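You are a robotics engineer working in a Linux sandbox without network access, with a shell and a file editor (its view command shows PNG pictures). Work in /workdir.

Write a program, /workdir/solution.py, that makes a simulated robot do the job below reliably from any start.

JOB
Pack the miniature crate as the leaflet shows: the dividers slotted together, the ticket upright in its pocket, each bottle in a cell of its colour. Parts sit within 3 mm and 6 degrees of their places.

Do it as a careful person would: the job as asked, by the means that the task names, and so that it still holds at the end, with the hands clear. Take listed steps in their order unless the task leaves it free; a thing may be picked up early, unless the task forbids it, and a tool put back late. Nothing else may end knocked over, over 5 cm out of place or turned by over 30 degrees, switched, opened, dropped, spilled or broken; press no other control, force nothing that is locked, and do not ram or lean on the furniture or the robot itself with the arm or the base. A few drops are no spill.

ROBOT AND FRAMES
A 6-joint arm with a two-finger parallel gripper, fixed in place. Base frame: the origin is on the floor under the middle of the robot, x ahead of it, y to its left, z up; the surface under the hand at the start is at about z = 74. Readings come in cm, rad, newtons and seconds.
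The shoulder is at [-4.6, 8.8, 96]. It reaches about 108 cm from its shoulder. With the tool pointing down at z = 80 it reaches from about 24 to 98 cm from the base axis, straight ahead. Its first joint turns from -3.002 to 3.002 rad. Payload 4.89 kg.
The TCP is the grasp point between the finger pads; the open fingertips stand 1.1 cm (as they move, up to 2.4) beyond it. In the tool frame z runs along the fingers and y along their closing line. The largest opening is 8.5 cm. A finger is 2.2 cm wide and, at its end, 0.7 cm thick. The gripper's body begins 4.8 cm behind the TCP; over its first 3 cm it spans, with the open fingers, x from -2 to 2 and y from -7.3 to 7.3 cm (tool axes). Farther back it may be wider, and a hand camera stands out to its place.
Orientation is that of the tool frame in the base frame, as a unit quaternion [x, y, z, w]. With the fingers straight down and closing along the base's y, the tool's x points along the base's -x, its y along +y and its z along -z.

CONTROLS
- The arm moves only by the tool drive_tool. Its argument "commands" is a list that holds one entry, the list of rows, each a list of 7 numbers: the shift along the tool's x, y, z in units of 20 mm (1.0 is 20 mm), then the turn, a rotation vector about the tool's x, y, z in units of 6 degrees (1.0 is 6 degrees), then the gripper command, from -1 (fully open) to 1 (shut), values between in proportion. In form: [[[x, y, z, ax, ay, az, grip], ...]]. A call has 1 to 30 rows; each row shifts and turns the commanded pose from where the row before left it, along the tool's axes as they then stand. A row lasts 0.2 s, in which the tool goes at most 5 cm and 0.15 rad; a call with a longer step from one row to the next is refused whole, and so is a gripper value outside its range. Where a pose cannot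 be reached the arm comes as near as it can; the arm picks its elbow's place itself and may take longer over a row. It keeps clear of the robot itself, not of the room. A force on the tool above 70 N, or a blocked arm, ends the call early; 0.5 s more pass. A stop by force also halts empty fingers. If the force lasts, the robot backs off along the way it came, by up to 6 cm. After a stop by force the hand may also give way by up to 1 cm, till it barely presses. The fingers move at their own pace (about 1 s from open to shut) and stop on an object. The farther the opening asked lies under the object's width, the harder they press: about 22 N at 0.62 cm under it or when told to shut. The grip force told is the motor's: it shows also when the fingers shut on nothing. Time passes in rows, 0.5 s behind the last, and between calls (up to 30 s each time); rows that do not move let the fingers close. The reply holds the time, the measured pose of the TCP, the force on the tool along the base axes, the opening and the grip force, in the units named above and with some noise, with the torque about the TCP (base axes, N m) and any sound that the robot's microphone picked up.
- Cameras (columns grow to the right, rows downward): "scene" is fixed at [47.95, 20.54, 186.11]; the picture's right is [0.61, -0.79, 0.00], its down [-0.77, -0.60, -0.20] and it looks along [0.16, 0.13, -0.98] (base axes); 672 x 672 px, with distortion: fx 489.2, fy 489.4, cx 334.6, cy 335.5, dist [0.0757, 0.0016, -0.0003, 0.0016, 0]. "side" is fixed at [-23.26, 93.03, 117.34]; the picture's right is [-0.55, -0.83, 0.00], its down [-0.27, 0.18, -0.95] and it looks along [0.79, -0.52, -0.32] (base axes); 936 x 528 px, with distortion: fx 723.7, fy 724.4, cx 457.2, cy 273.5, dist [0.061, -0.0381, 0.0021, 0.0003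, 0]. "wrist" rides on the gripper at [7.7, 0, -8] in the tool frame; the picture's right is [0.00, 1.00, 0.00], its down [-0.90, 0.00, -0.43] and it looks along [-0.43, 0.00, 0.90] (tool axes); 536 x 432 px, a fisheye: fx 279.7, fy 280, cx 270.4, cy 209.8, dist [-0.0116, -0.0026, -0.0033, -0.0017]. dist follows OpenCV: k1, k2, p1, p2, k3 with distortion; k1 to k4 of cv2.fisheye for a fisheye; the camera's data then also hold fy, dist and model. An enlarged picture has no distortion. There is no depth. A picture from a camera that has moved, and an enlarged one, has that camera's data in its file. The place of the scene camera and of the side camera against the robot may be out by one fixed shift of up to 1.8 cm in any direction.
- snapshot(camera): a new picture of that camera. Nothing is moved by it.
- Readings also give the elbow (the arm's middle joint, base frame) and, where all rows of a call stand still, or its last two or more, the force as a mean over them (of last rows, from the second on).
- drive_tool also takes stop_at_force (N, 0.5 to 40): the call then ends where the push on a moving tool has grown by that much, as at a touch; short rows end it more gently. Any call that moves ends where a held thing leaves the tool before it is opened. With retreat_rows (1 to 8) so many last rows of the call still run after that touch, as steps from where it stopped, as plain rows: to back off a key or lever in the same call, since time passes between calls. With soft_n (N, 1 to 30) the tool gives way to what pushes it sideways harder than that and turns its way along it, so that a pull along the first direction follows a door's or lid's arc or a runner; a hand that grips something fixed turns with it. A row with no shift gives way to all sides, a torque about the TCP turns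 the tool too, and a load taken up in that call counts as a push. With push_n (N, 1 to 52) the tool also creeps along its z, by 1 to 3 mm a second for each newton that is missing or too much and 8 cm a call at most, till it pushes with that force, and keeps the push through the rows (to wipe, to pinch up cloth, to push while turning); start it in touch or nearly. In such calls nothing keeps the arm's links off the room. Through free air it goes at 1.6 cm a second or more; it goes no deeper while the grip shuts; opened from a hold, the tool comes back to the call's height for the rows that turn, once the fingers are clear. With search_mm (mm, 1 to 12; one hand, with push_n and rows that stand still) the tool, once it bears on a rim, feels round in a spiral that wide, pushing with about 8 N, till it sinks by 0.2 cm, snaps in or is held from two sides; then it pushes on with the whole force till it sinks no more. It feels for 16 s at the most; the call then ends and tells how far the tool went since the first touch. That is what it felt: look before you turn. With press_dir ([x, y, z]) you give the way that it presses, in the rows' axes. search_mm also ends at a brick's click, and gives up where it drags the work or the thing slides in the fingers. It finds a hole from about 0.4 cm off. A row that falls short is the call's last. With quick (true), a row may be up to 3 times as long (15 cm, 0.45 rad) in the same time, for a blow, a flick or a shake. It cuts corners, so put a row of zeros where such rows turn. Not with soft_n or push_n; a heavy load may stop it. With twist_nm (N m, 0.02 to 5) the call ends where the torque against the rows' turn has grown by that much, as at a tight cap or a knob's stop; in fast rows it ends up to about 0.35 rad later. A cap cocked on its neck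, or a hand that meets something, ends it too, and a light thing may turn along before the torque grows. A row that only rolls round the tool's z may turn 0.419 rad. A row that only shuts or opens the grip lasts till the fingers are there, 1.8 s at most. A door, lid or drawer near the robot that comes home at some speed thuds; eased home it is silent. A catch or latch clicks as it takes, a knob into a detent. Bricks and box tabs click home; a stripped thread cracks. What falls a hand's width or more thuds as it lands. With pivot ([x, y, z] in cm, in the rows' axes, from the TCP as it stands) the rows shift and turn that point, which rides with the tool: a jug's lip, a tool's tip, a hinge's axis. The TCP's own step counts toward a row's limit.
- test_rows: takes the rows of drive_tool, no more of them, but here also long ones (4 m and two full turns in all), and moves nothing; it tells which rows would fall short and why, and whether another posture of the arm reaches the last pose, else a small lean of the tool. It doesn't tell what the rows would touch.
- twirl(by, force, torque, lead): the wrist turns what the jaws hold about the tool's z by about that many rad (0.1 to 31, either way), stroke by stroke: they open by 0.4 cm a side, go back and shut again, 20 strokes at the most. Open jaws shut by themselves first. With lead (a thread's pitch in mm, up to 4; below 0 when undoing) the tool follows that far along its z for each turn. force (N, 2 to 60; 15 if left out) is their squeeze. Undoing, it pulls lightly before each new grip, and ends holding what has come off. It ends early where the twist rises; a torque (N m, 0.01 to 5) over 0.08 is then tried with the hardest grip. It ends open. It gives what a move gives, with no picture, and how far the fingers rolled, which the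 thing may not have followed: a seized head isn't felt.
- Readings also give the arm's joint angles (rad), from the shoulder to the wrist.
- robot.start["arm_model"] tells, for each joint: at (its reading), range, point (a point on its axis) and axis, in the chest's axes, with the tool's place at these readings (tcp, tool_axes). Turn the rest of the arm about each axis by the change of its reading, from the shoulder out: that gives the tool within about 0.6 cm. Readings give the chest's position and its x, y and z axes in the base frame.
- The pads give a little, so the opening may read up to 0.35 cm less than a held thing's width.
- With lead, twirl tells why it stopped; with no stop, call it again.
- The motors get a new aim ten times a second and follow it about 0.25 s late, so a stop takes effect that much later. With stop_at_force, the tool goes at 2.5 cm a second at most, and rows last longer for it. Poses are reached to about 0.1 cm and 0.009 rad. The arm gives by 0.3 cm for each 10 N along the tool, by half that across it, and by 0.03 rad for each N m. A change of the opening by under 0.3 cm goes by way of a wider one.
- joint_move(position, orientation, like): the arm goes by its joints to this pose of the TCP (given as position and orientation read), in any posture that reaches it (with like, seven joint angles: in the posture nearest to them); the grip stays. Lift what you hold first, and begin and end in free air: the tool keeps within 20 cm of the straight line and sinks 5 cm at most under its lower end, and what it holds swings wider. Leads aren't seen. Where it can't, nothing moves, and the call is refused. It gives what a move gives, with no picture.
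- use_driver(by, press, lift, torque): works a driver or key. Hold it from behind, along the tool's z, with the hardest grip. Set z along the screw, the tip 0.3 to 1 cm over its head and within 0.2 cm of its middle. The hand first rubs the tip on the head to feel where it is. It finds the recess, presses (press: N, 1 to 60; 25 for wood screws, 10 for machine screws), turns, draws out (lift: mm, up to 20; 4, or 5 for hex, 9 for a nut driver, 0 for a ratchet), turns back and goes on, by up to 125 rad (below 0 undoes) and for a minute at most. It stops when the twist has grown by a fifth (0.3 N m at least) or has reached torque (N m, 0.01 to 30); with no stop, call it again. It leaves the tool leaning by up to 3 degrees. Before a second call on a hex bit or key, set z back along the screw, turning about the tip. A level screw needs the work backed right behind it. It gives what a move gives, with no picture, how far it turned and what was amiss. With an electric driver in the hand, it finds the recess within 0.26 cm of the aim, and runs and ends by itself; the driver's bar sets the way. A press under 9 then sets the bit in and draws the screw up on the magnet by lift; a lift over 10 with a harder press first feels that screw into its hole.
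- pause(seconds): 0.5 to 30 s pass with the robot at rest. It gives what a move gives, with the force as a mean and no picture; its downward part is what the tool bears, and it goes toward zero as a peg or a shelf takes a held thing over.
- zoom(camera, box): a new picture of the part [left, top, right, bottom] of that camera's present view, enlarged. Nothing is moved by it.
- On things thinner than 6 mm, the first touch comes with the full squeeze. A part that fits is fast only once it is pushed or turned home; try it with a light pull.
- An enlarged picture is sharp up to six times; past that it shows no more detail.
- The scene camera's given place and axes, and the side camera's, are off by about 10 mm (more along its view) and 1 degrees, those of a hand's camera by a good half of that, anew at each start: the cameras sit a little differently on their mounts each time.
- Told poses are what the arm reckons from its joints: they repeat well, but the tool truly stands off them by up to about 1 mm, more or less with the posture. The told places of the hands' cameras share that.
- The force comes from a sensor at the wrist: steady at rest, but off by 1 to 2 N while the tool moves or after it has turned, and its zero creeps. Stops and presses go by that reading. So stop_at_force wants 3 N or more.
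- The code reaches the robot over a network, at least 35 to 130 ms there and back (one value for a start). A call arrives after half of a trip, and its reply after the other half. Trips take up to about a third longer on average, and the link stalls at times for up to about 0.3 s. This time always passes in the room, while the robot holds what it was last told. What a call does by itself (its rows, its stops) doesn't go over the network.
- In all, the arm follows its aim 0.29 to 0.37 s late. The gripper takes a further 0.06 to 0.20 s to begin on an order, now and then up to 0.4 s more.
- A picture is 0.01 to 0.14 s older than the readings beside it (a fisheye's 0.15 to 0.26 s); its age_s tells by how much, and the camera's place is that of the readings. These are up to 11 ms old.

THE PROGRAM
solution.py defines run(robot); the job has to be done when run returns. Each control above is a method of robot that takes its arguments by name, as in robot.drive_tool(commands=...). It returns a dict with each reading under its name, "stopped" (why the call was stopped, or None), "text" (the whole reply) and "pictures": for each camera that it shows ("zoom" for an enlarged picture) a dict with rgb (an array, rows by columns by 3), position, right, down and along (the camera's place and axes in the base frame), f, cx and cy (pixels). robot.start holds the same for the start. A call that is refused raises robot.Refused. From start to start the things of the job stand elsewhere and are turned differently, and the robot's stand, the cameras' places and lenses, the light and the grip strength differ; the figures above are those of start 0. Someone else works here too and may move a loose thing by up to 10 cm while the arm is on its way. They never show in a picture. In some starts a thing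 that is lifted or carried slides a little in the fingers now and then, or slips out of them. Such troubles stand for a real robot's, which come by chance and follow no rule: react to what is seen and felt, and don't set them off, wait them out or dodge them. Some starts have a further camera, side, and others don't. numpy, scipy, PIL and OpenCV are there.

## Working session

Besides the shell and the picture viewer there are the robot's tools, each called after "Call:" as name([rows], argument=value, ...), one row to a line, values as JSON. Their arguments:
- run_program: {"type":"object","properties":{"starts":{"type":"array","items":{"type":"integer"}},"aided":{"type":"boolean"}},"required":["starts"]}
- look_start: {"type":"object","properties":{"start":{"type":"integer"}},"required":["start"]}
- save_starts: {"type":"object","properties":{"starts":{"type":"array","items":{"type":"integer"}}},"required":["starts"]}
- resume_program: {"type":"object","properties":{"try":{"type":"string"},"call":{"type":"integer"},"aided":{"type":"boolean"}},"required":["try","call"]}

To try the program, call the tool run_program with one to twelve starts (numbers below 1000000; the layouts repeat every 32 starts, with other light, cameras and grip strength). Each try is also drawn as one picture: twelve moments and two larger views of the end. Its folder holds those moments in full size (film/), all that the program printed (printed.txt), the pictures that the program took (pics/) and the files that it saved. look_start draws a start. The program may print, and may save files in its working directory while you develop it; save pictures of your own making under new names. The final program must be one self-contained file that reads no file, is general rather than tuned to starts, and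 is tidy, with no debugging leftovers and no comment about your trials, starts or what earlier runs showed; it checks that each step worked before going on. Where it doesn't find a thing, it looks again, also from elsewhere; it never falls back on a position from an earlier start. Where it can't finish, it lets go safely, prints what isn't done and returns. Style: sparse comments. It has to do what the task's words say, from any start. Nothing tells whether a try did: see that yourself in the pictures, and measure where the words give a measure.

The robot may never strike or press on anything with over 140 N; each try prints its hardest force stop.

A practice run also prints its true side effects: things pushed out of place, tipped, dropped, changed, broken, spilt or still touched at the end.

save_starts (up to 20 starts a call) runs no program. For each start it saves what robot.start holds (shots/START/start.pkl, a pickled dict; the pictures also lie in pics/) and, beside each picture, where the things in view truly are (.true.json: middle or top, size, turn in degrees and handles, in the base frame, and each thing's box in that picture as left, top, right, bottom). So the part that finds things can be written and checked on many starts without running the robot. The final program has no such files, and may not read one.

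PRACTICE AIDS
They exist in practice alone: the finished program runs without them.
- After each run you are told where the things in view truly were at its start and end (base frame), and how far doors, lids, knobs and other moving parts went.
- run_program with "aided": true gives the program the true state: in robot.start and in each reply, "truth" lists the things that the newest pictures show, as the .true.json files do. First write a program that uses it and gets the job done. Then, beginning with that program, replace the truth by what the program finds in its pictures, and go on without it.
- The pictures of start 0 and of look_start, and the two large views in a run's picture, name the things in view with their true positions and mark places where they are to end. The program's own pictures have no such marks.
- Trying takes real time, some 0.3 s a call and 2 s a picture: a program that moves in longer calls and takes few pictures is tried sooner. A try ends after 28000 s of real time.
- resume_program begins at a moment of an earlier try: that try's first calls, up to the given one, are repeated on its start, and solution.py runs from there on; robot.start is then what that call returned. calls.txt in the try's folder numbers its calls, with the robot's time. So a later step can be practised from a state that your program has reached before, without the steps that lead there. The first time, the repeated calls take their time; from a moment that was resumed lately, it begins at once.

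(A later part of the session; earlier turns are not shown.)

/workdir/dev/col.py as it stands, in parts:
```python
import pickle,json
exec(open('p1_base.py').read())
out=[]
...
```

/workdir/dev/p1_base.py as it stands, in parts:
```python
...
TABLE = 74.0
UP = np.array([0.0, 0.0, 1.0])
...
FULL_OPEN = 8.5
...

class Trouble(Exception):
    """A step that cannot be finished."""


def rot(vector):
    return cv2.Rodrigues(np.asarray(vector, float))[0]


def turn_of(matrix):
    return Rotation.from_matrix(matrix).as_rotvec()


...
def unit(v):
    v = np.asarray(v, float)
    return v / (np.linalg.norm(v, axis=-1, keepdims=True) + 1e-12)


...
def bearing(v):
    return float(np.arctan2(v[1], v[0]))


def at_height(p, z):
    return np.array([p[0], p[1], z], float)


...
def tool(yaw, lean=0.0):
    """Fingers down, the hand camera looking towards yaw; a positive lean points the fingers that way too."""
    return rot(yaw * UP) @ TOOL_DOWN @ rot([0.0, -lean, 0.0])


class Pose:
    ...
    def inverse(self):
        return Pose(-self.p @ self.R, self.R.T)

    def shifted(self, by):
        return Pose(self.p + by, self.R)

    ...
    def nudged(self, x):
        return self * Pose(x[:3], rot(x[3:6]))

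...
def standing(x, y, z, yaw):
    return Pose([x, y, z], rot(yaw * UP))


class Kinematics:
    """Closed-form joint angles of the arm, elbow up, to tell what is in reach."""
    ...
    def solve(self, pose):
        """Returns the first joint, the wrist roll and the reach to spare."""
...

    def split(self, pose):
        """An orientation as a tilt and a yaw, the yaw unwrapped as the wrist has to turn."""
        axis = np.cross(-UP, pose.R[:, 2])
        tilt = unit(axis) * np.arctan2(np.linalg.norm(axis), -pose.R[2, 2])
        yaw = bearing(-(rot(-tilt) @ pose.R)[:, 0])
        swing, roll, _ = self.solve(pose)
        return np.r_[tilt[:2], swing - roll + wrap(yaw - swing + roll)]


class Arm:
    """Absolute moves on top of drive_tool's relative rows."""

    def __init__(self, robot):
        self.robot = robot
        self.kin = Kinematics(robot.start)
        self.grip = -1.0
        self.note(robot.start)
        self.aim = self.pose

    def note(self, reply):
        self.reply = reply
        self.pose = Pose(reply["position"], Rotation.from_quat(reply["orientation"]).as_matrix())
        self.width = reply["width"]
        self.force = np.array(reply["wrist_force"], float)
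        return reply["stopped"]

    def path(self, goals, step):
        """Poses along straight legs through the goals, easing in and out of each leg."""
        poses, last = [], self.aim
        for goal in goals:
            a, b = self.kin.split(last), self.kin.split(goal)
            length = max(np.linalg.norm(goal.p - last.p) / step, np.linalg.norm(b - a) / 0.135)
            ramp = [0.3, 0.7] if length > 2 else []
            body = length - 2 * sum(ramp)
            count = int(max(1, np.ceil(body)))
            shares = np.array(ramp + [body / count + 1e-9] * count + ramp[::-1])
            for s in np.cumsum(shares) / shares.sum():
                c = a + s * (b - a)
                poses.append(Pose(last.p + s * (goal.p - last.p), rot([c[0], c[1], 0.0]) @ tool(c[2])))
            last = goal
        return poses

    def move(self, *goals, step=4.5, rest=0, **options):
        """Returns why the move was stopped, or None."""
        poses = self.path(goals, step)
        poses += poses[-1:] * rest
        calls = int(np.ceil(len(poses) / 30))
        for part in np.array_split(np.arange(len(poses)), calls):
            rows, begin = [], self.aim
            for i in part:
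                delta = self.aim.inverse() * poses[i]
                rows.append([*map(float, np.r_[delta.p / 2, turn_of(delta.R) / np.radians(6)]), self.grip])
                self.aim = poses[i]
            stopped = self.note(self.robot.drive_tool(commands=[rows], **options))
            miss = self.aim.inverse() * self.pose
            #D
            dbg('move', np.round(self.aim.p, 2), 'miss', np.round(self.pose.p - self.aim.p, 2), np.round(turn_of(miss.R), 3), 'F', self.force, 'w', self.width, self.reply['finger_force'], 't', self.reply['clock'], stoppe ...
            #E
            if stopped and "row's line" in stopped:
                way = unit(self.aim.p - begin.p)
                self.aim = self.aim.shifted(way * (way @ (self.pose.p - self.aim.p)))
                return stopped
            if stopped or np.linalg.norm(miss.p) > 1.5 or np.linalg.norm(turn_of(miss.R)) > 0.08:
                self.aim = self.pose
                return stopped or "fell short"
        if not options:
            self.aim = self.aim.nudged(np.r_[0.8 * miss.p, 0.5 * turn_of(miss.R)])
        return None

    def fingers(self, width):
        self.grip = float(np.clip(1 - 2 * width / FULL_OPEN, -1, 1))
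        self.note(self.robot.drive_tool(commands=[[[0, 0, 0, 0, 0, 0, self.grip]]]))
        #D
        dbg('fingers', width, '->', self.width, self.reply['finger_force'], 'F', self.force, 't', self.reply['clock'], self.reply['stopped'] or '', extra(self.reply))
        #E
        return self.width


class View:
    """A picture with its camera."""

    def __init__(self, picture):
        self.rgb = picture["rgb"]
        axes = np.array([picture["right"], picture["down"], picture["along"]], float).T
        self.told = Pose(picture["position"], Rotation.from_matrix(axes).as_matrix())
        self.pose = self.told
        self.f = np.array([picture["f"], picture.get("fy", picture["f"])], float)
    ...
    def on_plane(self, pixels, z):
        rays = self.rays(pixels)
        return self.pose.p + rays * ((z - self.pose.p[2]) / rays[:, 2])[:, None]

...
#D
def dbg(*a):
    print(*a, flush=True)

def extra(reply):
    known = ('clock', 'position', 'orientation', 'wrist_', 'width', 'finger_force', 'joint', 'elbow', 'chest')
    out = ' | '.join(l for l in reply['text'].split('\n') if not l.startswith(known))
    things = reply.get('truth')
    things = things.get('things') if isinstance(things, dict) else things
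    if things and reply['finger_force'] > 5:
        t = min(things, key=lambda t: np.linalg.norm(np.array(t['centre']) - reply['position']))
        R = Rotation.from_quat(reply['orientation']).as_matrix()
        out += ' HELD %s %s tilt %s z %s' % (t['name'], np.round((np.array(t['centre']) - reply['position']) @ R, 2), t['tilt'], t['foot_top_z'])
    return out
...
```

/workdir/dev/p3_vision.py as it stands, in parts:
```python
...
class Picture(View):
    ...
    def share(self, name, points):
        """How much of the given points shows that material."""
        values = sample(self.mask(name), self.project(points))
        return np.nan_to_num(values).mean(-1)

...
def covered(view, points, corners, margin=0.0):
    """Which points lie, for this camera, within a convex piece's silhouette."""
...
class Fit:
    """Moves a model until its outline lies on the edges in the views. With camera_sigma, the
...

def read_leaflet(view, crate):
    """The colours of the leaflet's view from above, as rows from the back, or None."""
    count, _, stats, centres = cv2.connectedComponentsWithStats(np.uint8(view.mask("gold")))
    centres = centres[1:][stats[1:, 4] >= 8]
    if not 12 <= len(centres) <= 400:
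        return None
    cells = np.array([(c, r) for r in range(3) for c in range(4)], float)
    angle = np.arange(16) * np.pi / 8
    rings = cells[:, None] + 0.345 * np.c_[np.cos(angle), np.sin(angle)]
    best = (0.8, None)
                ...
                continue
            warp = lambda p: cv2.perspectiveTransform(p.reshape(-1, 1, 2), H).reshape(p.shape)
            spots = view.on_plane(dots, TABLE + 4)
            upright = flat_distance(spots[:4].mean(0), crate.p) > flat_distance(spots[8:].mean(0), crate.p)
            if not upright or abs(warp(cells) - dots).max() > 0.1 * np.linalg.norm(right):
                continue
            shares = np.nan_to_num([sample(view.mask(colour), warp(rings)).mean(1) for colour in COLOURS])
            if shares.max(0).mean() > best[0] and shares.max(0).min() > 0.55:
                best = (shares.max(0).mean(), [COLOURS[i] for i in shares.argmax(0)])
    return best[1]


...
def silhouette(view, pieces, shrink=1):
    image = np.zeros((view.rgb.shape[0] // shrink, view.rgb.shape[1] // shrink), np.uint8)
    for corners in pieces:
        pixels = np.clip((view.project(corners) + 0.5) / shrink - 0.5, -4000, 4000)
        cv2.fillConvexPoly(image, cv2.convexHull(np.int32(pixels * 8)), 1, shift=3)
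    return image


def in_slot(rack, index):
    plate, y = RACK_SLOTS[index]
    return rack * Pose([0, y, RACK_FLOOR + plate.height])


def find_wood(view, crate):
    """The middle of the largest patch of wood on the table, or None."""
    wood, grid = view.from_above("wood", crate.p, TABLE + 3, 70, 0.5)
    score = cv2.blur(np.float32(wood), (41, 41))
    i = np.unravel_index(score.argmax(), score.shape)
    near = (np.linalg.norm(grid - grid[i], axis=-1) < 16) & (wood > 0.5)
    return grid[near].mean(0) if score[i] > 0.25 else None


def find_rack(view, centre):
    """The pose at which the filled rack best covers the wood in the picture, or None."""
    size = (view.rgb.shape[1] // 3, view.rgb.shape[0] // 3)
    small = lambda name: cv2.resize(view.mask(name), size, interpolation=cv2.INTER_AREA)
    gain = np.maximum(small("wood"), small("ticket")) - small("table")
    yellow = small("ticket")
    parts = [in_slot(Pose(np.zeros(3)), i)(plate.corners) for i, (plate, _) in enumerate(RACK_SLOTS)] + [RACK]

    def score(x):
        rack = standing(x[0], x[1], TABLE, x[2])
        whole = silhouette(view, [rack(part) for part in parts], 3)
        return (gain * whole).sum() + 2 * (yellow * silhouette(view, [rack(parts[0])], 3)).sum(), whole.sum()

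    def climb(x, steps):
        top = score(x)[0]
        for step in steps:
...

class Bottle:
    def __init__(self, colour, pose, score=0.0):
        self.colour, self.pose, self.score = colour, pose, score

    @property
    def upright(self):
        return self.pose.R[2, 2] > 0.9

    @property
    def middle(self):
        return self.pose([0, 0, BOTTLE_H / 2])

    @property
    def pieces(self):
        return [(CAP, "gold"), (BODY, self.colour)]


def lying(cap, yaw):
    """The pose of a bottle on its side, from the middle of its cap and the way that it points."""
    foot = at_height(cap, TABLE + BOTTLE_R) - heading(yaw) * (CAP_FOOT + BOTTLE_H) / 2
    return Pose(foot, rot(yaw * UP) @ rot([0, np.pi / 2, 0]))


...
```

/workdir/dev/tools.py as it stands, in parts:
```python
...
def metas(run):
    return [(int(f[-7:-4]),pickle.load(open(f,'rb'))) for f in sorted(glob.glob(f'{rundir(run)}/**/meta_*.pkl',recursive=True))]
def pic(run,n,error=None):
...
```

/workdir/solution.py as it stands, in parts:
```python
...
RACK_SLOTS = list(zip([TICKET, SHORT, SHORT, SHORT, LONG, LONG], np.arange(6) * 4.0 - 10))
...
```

View /workdir/v/a.png

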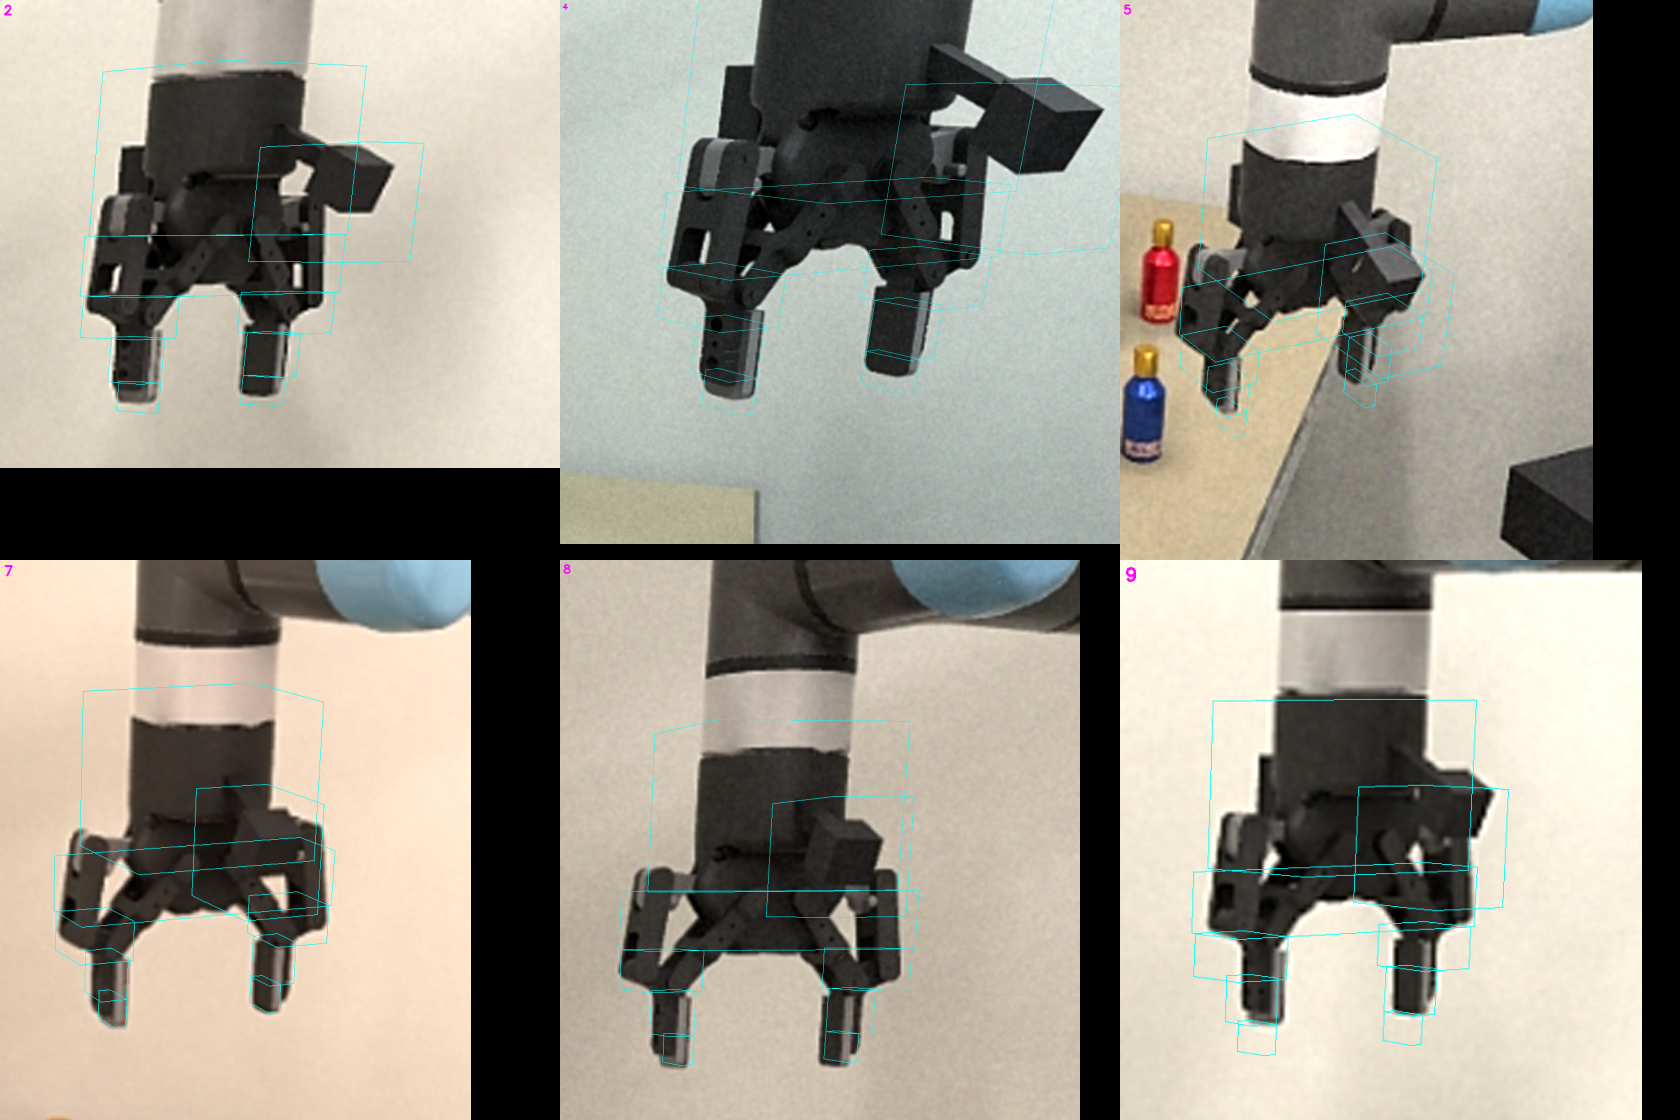

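```bash
cd /workdir/dev; mkdir -p old; cp p*.py old/; python3 - <<'E'
s=open('p1_base.py').read()
s=s.replace('''class Trouble(Exception):
    """A step that cannot be finished."""
''','''class Trouble(Exception):
    """A step that cannot be finished."""


class Mishap(Exception):
    """An attempt that went wrong and is worth making again."""


class Slipped(Mishap):
    """The held thing has left the fingers."""
''')
s=s.replace('''    def split(self, pose):''','''    def eased(self, pose):
        """The pose itself, or tilted outwards about the TCP just enough to come within reach."""
        axis = np.cross(unit(at_height(pose.p - self.foot, 0)), UP)
        for angle in np.arange(0, 0.9, 0.04):
            tilted = Pose(pose.p, rot(angle * axis) @ pose.R)
            if self.solve(tilted)[2] >= 1.2:
                return tilted
        return pose

    def split(self, pose):''')
a=s.index('class Arm:'); b=s.index('class View:')
s=s[:a]+'''class Arm:
    """Absolute moves on top of drive_tool's relative rows."""

    def __init__(self, robot):
        self.robot = robot
        self.kin = Kinematics(robot.start)
        self.opening = FULL_OPEN
        self.least_width = None
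        self.note(robot.start)
        self.aim = self.pose

    def note(self, reply):
        self.reply = reply
        self.pose = Pose(reply["position"], Rotation.from_quat(reply["orientation"]).as_matrix())
        self.width = reply["width"]
        self.wrench = np.r_[reply.get("mean force", reply["wrist_force"]), np.array(reply["wrist_torque"]) * 100]
        return reply["stopped"]

    def drive(self, rows, **options):
        grip = float(np.clip(1 - 2 * self.opening / FULL_OPEN, -1, 1))
        return self.note(self.robot.drive_tool(commands=[[[*map(float, row), grip] for row in rows]], **options))

    def path(self, goals, step, last=None):
        """Poses along straight legs through the goals, easing in and out of each leg."""
        poses, last = [], last or self.aim
        for goal in goals:
            a, b = self.kin.split(last), self.kin.split(goal)
            length = max(np.linalg.norm(goal.p - last.p) / step, np.linalg.norm(b - a) / 0.135)
            ramp = [0.3, 0.7] if length > 2 and step > 0.6 else []
            body = length - 2 * sum(ramp)
            count = int(max(1, np.ceil(body)))
            shares = np.array(ramp + [body / count + 1e-9] * count + ramp[::-1])
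            for s in np.cumsum(shares) / shares.sum():
                c = a + s * (b - a)
                poses.append(Pose(last.p + s * (goal.p - last.p), rot([c[0], c[1], 0.0]) @ tool(c[2])))
            last = goal
        return poses

    def move(self, *goals, step=4.0, rest=0, touch=None, free=True):
        """Returns whether a touch of that many newtons ended the move."""
        poses = self.path(goals, step)
        poses += poses[-1:] * rest
        for part in np.array_split(np.arange(len(poses)), int(np.ceil(len(poses) / 30))):
            rows, begin = [], self.aim
            for i in part:
                delta = self.aim.inverse() * poses[i]
                rows.append(np.r_[delta.p / 2, turn_of(delta.R) / np.radians(6)].round(6))
                self.aim = poses[i]
            stopped = self.drive(rows, **({"stop_at_force": touch} if touch else {}))
            miss = self.aim.inverse() * self.pose
            dbg('move', np.round(self.aim.p, 2), 'miss', np.round(self.pose.p - self.aim.p, 2), np.round(turn_of(miss.R), 3), 'F', self.wrench.round(1), 'w', self.width, self.reply['finger_force'], 't', self.reply['clock'], (stopped or '')[:70], touch or '', extra(self.reply))
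            touched = bool(stopped) and "row's line" in stopped
            astray = np.linalg.norm(miss.p) > 1.5 or np.linalg.norm(turn_of(miss.R)) > 0.08
            if touched:
                way = unit(self.aim.p - begin.p)
                self.aim = self.aim.shifted(way * (way @ (self.pose.p - self.aim.p)))
            elif stopped or astray:
                self.aim = self.pose
            if self.least_width and (self.width < self.least_width or "left the tool" in (stopped or "")):
                self.least_width = None
                raise Slipped("it slipped out of the fingers")
            if touched:
                return True
            if stopped or astray:
                raise Mishap(stopped or "the arm fell short")
        if free and not touch:
            self.trust_reading()
        return False

    def trust_reading(self):
        """In free air the reading tells where the commanded pose has drifted to."""
        miss = self.aim.inverse() * self.pose
        self.aim = self.aim.nudged(np.r_[0.7 * miss.p, 0.5 * turn_of(miss.R)])

    def fingers(self, opening):
        self.opening, self.least_width = opening, None
        self.drive([np.zeros(6)])
        dbg('fingers', opening, '->', self.width, self.reply['finger_force'], 'F', self.wrench.round(1), 't', self.reply['clock'], self.reply['stopped'] or '', extra(self.reply))
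        return self.width


'''+s[b:]
s=s.replace('''def dbg(*a):
    print(*a, flush=True)
''','''LOG = []
def dbg(*a):
    if not LOG: LOG.append(open('log.txt', 'w'))
    print(*a, file=LOG[0], flush=True)
''')
s=s.replace("'elbow', 'chest')","'elbow', 'chest', 'mean force', 'stopped')")
open('p1_base.py','w').write(s)
E
cat > p2_shapes.py <<'E'


# Shapes. Convex pieces are given by their corners, obstacles by points on their skin.

def box(x, y, z):
    return np.array(list(itertools.product(x, y, z)), float)


def lathe(profile, sides=32):
    angle = np.arange(sides) * 2 * np.pi / sides
    return np.concatenate([np.c_[r * np.cos(angle), r * np.sin(angle), np.full(sides, z)] for z, r in profile])


def span(low, high, spacing=0.6):
    return np.linspace(low, high, int(np.ceil((high - low) / spacing)) + 1)


class Plate:
    """A divider or the ticket. Its origin is the middle of its top edge, with x along that edge."""

    def __init__(self, name, length, height, thickness, tint, chamfer):
        self.name, self.length, self.height, self.thickness, self.tint = name, length, height, thickness, tint
        a, b = length / 2, thickness / 2
        self.corners = np.r_[box((-a, a), (-b, b), (0, 2 * chamfer - height)),
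                             box((chamfer - a, a - chamfer), (-b, b), (-height,))]
        self.skin = box(span(-a, a), (-b, b), span(-height, 0, 0.75))

    def upper(self, depth):
        """The piece of it that lies within this depth of the top edge."""
        return [(np.maximum(self.corners, [-np.inf, -np.inf, -depth]), self.tint)]


LONG = Plate("long divider", 16.8, 6.0, 0.3, "wood", 0.3)
SHORT = Plate("short divider", 12.7, 6.0, 0.3, "wood", 0.3)
TICKET = Plate("ticket", 5.6, 6.6, 0.2, "ticket", 0.0)

# The crate's origin is on the table under its middle; its pocket is on the -y side.
CRATE_HALF = np.array([8.74, 6.69])
RIM, FLOOR, PITCH, WALL = 5.35, 0.4, 4.1, 0.7
GRID_TOP = FLOOR + LONG.height
CRATE = box((-CRATE_HALF[0], CRATE_HALF[0]), (-CRATE_HALF[1], CRATE_HALF[1]), (0, RIM))
POCKET_Y, POCKET_FLOOR, POCKET_TOP = -6.86, 1.2, 3.45
POCKET_LIP = box(span(-2.8, 2.8), (-7.15,), (POCKET_TOP,))
CRATE_SKIN = np.concatenate([np.r_[box(span(-x, x), (-y, y), (1.5, 3.5, RIM)), box((-x, x), span(-y, y), (1.5, 3.5, RIM))]
                             for x, y in (CRATE_HALF, CRATE_HALF - WALL)] + [POCKET_LIP])
CELLS = [np.array([(column - 1.5) * PITCH, (1 - row) * PITCH, FLOOR]) for row in range(3) for column in range(4)]

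# The rack's slots run along its x; the first holds the ticket.
RACK_FLOOR, RACK_TOP = 0.6, 2.0
RACK = box((-4.7, 4.7), (-11.5, 11.5), (0, RACK_TOP))
RACK_SKIN = box(span(-4.7, 4.7), span(-11.5, 11.5), (RACK_TOP,))

# A bottle's origin is the middle of its foot.
BOTTLE_R, BOTTLE_H, CAP_R, CAP_FOOT = 1.75, 9.8, 0.97, 7.65
BODY = lathe([(0, 1.55), (0.25, BOTTLE_R), (6.0, BOTTLE_R), (7.3, 0.85)])
CAP = lathe([(CAP_FOOT, CAP_R), (BOTTLE_H, CAP_R)])
BOTTLE_SKIN = lathe([(z, BOTTLE_R) for z in span(0, 6, 1)] + [(6.7, 1.3)] + [(z, CAP_R) for z in span(7.4, BOTTLE_H)], 16)
COLOURS = ("red", "blue", "white")

# The leaflet's origin is the middle of the discs in its view from above; it leans back towards +y.
LEAFLET_LEAN, DISC_PITCH, DISC_RISE = 0.52, 2.08, 4.8
LEAFLET_SKIN = box(span(-35, 8, 1.2), (0,), span(-DISC_RISE, 26, 1.2)) @ rot([-LEAFLET_LEAN, 0, 0]).T


def fingertip(opening):
    """How far the fingertips stand beyond the TCP."""
    return np.sqrt(32.66 - (opening / 2 - 0.6) ** 2) - 3.315


def hand_boxes(opening):
    """The half of the hand on the tool's +y side, as boxes: lowest and highest corner."""
    pad, tip = opening / 2, fingertip(opening)
    return np.array([[(-1.1, pad, tip - 0.8), (1.1, pad + 0.75, tip)],
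                     [(-1.1, pad, tip - 3.9), (1.1, pad + 1.35, tip - 0.8)],
                     [(-1.9, pad, -4.8), (1.9, pad + 3.05, tip - 3.9)],
                     [(-2.0, -1, -9.5), (2.0, 6.4 + opening / 9, -4.8)],
                     [(-4.0, -1, -21), (4.0, 4.2, -7.5)],
                     [(3.0, -1, -12.5), (10.4, 1.6, -7.0)],
                     [(-6.5, -1, -32), (6.5, 6.5, -21)]])


def hand_pieces(opening):
    return [box(*corners.T) * [1, side, 1] for corners in hand_boxes(opening) for side in (1, -1)]


def clearance(pose, opening, obstacles):
    """The hand's distance from the obstacles and the table, 3 at the most."""
    local = pose.inverse()(obstacles)
    local = local[(abs(local - [2, 0, -14]) < [12, 11, 20]).all(1)]
    local[:, 1] = abs(local[:, 1])
    boxes = hand_boxes(opening)
    gaps = np.maximum(boxes[:, None, 0] - local, local - boxes[:, None, 1]).max(2)
    upward = pose.R[2] * [1, -np.sign(pose.R[2, 1]), 1]
    lowest = pose.p[2] + (boxes * upward).min(1).sum(1).min()
    return min(gaps.min(initial=3.0), lowest - TABLE)
E
python3 - <<'E'
s=open('/workdir/dev/p3_vision.py').read()
s=s.replace('''def read_leaflet(view, crate):
    """The colours of the leaflet's view from above, as rows from the back, or None."""''','''def read_leaflet(view, crate):
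    """The colours in the leaflet's view from above, as rows from the back, and the leaflet's pose; or None."""''')
s=s.replace('''                best = (shares.max(0).mean(), [COLOURS[i] for i in shares.argmax(0)])
    return best[1]''','''                row = view.on_plane(dots[4:8], TABLE + DISC_RISE * np.cos(LEAFLET_LEAN))
                if abs(np.linalg.norm(row[3] - row[0]) / (3 * DISC_PITCH) - 1) < 0.25:
                    pose = standing(*row.mean(0), bearing(row[3] - row[0]))
                    best = (shares.max(0).mean(), ([COLOURS[i] for i in shares.argmax(0)], pose))
    return best[1]''')
a=s.index('def in_slot(rack, index):'); b=s.index('def find_wood')
s=s[:a]+s[b:]
s=s.replace('''def find_rack(view, centre):
    """The pose at which the filled rack best covers the wood in the picture, or None."""''','''def find_rack(view, centre, parts):
    """The pose at which the rack, with these parts in it, best covers the wood in the picture, or None."""''')
s=s.replace('''    parts = [in_slot(Pose(np.zeros(3)), i)(plate.corners) for i, (plate, _) in enumerate(RACK_SLOTS)] + [RACK]
''','''    pieces = [part.slot(part.plate.corners) for part in parts] + [RACK]
    tickets = [part.slot(TICKET.corners) for part in parts if part.plate is TICKET]
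''')
s=s.replace('''        whole = silhouette(view, [rack(part) for part in parts], 3)
        return (gain * whole).sum() + 2 * (yellow * silhouette(view, [rack(parts[0])], 3)).sum(), whole.sum()''','''        whole, ticket = (silhouette(view, map(rack, group), 3) for group in (pieces, tickets))
        return (gain * whole).sum() + 2 * (yellow * ticket).sum(), whole.sum()''')
s=s.replace('''class Bottle:
    def __init__(self, colour, pose, score=0.0):
        self.colour, self.pose, self.score = colour, pose, score
''','''class Bottle:
    skin = BOTTLE_SKIN
    widths = (1.6, 2.2)

    def __init__(self, colour, pose, score=0.0):
        self.colour, self.pose, self.score = colour, pose, score
        self.name = colour + " bottle"
        self.failures = 0
''')
s=s.replace('''def lying(cap, yaw):''','''def cap_shows(view, pose):
    return view.share("gold", pose(lathe([(BOTTLE_H, 0.2), (BOTTLE_H, 0.5)], 8))) > 0.6


def lying(cap, yaw):''')
s=s.replace('''class Bottle:
''','''class Part:
    """A plate with its slot in the rack and its seat in the crate."""

    def __init__(self, plate, slot, x, y, yaw=0.0):
        self.plate, self.name, self.skin = plate, plate.name, plate.skin
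        self.widths = (plate.thickness - 0.12, plate.thickness + 0.15)
        self.slot = Pose([0, 4.0 * slot - 10, RACK_FLOOR + plate.height])
        self.seat = standing(x, y, (POCKET_FLOOR if plate is TICKET else FLOOR) + plate.height, yaw)
        self.pose = None
        self.place = "rack"


class Bottle:
''')
open('/workdir/dev/p3_vision.py','w').write(s)
E
cat > t5.py <<'E'
from tools import *
def hidden(view,points,tool_pose,opening):
    return np.any([covered(view,points,tool_pose(p),0.12) for p in hand_pieces(opening)[:8]],0)
for st in (2,3,4,5,6,7):
    r=(8,st)
    for n,m in metas(r):
        if m['name']=='wrist' and m['tag'].endswith('above') and 'bottle' not in m['tag'] and m['width']>0.1:
            plate={p.name:p for p in (LONG,SHORT,TICKET)}[m['tag'][:-6]]
            t=m['truth']; t=t.get('things') if isinstance(t,dict) else t
            v=pic(r,n); q=min([q for q in t if plate.name in q['name']],key=lambda q:np.linalg.norm(np.array(q['centre'])-v.tool.p))
            yaw=bearing(v.tool.R[:,0]); c=np.array(q['centre']); true=standing(*(c+UP*plate.height/2),yaw)
            true=true.shifted(-v.tool.R[:,1]*((true.p-v.tool.p)@v.tool.R[:,1]))
            out=[]
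            for d in ([0.15,0,0.4],[-0.15,0,0]):
                f=Fit([v],plate.upper(9),true*Pose(d),np.array([0.15,0.05,0.3,0.01,0.006,0.01]),(0.5,0.3,0.15,0.1),lambda view,pose,points,tint:~hidden(view,points,v.tool,0.3))
                e=true.inverse()*f.pose; out.append(f'{e.p.round(2)} {turn_of(e.R).round(3)} {f.support:.2f}')
            print(st,n,plate.name[:5],'lean',round(np.degrees(np.arccos(-v.tool.R[2,2]))),'tilt',q['tilt'],*out)
E
python3 t5.py
```

```text
2 12 long  lean 10 tilt 0 [-0.04  0.08  0.14] [ 0.007  0.002 -0.001] 1.00 [-0.04  0.07  0.04] [ 0.008  0.001 -0.001] 0.99
2 17 long  lean 20 tilt 0 [-0.06  0.04  0.06] [ 0.004  0.002 -0.001] 0.99 [-0.08  0.04  0.08] [ 0.004  0.    -0.001] 0.98
2 22 short lean 0 tilt 0 [ 0.15 -0.05  0.46] [-0.005  0.001  0.009] 0.86 [ 0.09 -0.06  0.01] [-0.003 -0.002  0.007] 0.86
2 27 short lean 0 tilt 0 [ 0.14 -0.06  0.49] [-0.008  0.     0.009] 0.91 [ 0.07 -0.07  0.03] [-0.008 -0.002  0.006] 0.90
2 32 short lean 0 tilt 0 [0.14 0.   0.43] [ 0.    -0.     0.001] 0.81 [ 0.07 -0.02  0.  ] [ 0.002 -0.002  0.001] 0.84
2 37 ticke lean 0 tilt 0 [ 0.18 -0.01  0.37] [-0.007 -0.     0.003] 0.90 [-0.03 -0.02 -0.16] [-0.007 -0.001  0.002] 0.94
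3 12 long  lean 0 tilt 0 [-0.04 -0.06  0.22] [-0.004  0.001  0.001] 1.00 [-0.02 -0.05  0.04] [-0.005 -0.     0.001] 1.00
3 22 short lean 0 tilt 0 [-0.03  0.11  0.59] [ 0.001  0.    -0.01 ] 0.89 [-0.06  0.15  0.16] [-0.    -0.001 -0.015] 0.88
3 27 short lean 1 tilt 1 [-0.01  0.02  0.41] [0.009 0.002 0.004] 0.46 [-0.05  0.03 -0.01] [ 0.007 -0.     0.005] 0.46
3 32 short lean 0 tilt 0 [-0.01  0.04  0.48] [-0.001  0.    -0.   ] 0.96 [-0.05  0.05  0.07] [-0.003 -0.002  0.   ] 0.95
3 37 ticke lean 0 tilt 0 [ 0.17 -0.03  0.32] [-0.007 -0.    -0.003] 1.00 [-0.04 -0.03 -0.19] [-0.006 -0.001 -0.003] 1.00
4 12 long  lean 25 tilt 0 [-0.03 -0.02  0.06] [-0.004  0.002 -0.001] 0.98 [-0.08 -0.02  0.13] [-0.004 -0.    -0.001] 0.98
4 17 long  lean 45 tilt 0 [ 0.01 -0.01 -0.04] [-0.001  0.002  0.003] 1.00 [-0.12 -0.02  0.09] [-0.001  0.     0.003] 1.00
4 22 short lean 10 tilt 0 [-0.06 -0.05  0.26] [-0.002  0.002 -0.006] 0.62 [-0.05 -0.04 -0.05] [-0.003  0.001 -0.006] 0.62
4 27 short lean 2 tilt 20 [0.28 0.12 0.73] [ 0.    -0.001  0.02 ] 0.15 [-0.29  0.02  0.11] [0.002 0.001 0.004] 0.05
4 37 ticke lean 0 tilt 0 [0.12 0.01 0.46] [ 0.004  0.    -0.001] 0.85 [-0.1   0.03 -0.05] [ 0.004 -0.     0.001] 0.85
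5 12 long  lean 0 tilt 0 [-0.19 -0.06  0.12] [-0.002  0.001 -0.003] 1.00 [-0.18 -0.05 -0.06] [-0.003  0.    -0.004] 1.00
5 17 long  lean 0 tilt 0 [-0.22 -0.07  0.11] [-0.007  0.001 -0.002] 1.00 [-0.21 -0.06 -0.06] [-0.008  0.    -0.002] 1.00
5 27 short lean 0 tilt 0 [ 0.07 -0.14  0.29] [-0.002  0.001 -0.006] 0.86 [ 0.02 -0.13 -0.15] [-0.004 -0.001 -0.004] 0.88
5 32 short lean 0 tilt 0 [ 0.1  -0.16  0.31] [-0.006  0.    -0.007] 0.86 [ 0.05 -0.16 -0.15] [-0.007 -0.001 -0.005] 0.90
5 37 ticke lean 0 tilt 0 [ 0.02 -0.04  0.55] [-0.005  0.001 -0.004] 1.00 [-0.19 -0.04  0.03] [-0.004  0.    -0.004] 1.00
6 12 long  lean 0 tilt 0 [-0.11  0.03  0.16] [ 0.005  0.001 -0.004] 0.99 [-0.1   0.04  0.08] [ 0.004 -0.    -0.005] 0.99
7 12 long  lean 0 tilt 0 [-0.24 -0.01  0.06] [0.    0.001 0.001] 1.00 [-0.25 -0.01 -0.  ] [0.    0.    0.001] 1.00
7 17 long  lean 0 tilt 0 [-0.19 -0.01  0.03] [0.001 0.001 0.001] 1.00 [-0.19 -0.01 -0.04] [0.001 0.    0.   ] 1.00
7 22 short lean 1 tilt 1 [-0.06 -0.08  0.33] [-0.004  0.003 -0.008] 0.92 [-0.08 -0.09 -0.05] [-0.012  0.002 -0.004] 0.85
7 27 short lean 0 tilt 0 [-0.08 -0.12  0.31] [-0.006 -0.    -0.005] 0.93 [-0.09 -0.11 -0.08] [-0.009 -0.002 -0.004] 0.92
7 32 short lean 0 tilt 0 [-0.07 -0.07  0.24] [ 0.004 -0.    -0.006] 0.97 [-0.08 -0.07 -0.03] [ 0.003 -0.001 -0.005] 0.97
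7 37 ticke lean 0 tilt 0 [0.06 0.   0.49] [0.001 0.001 0.   ] 1.00 [-0.14  0.01 -0.03] [ 0.    -0.     0.001] 1.00
```

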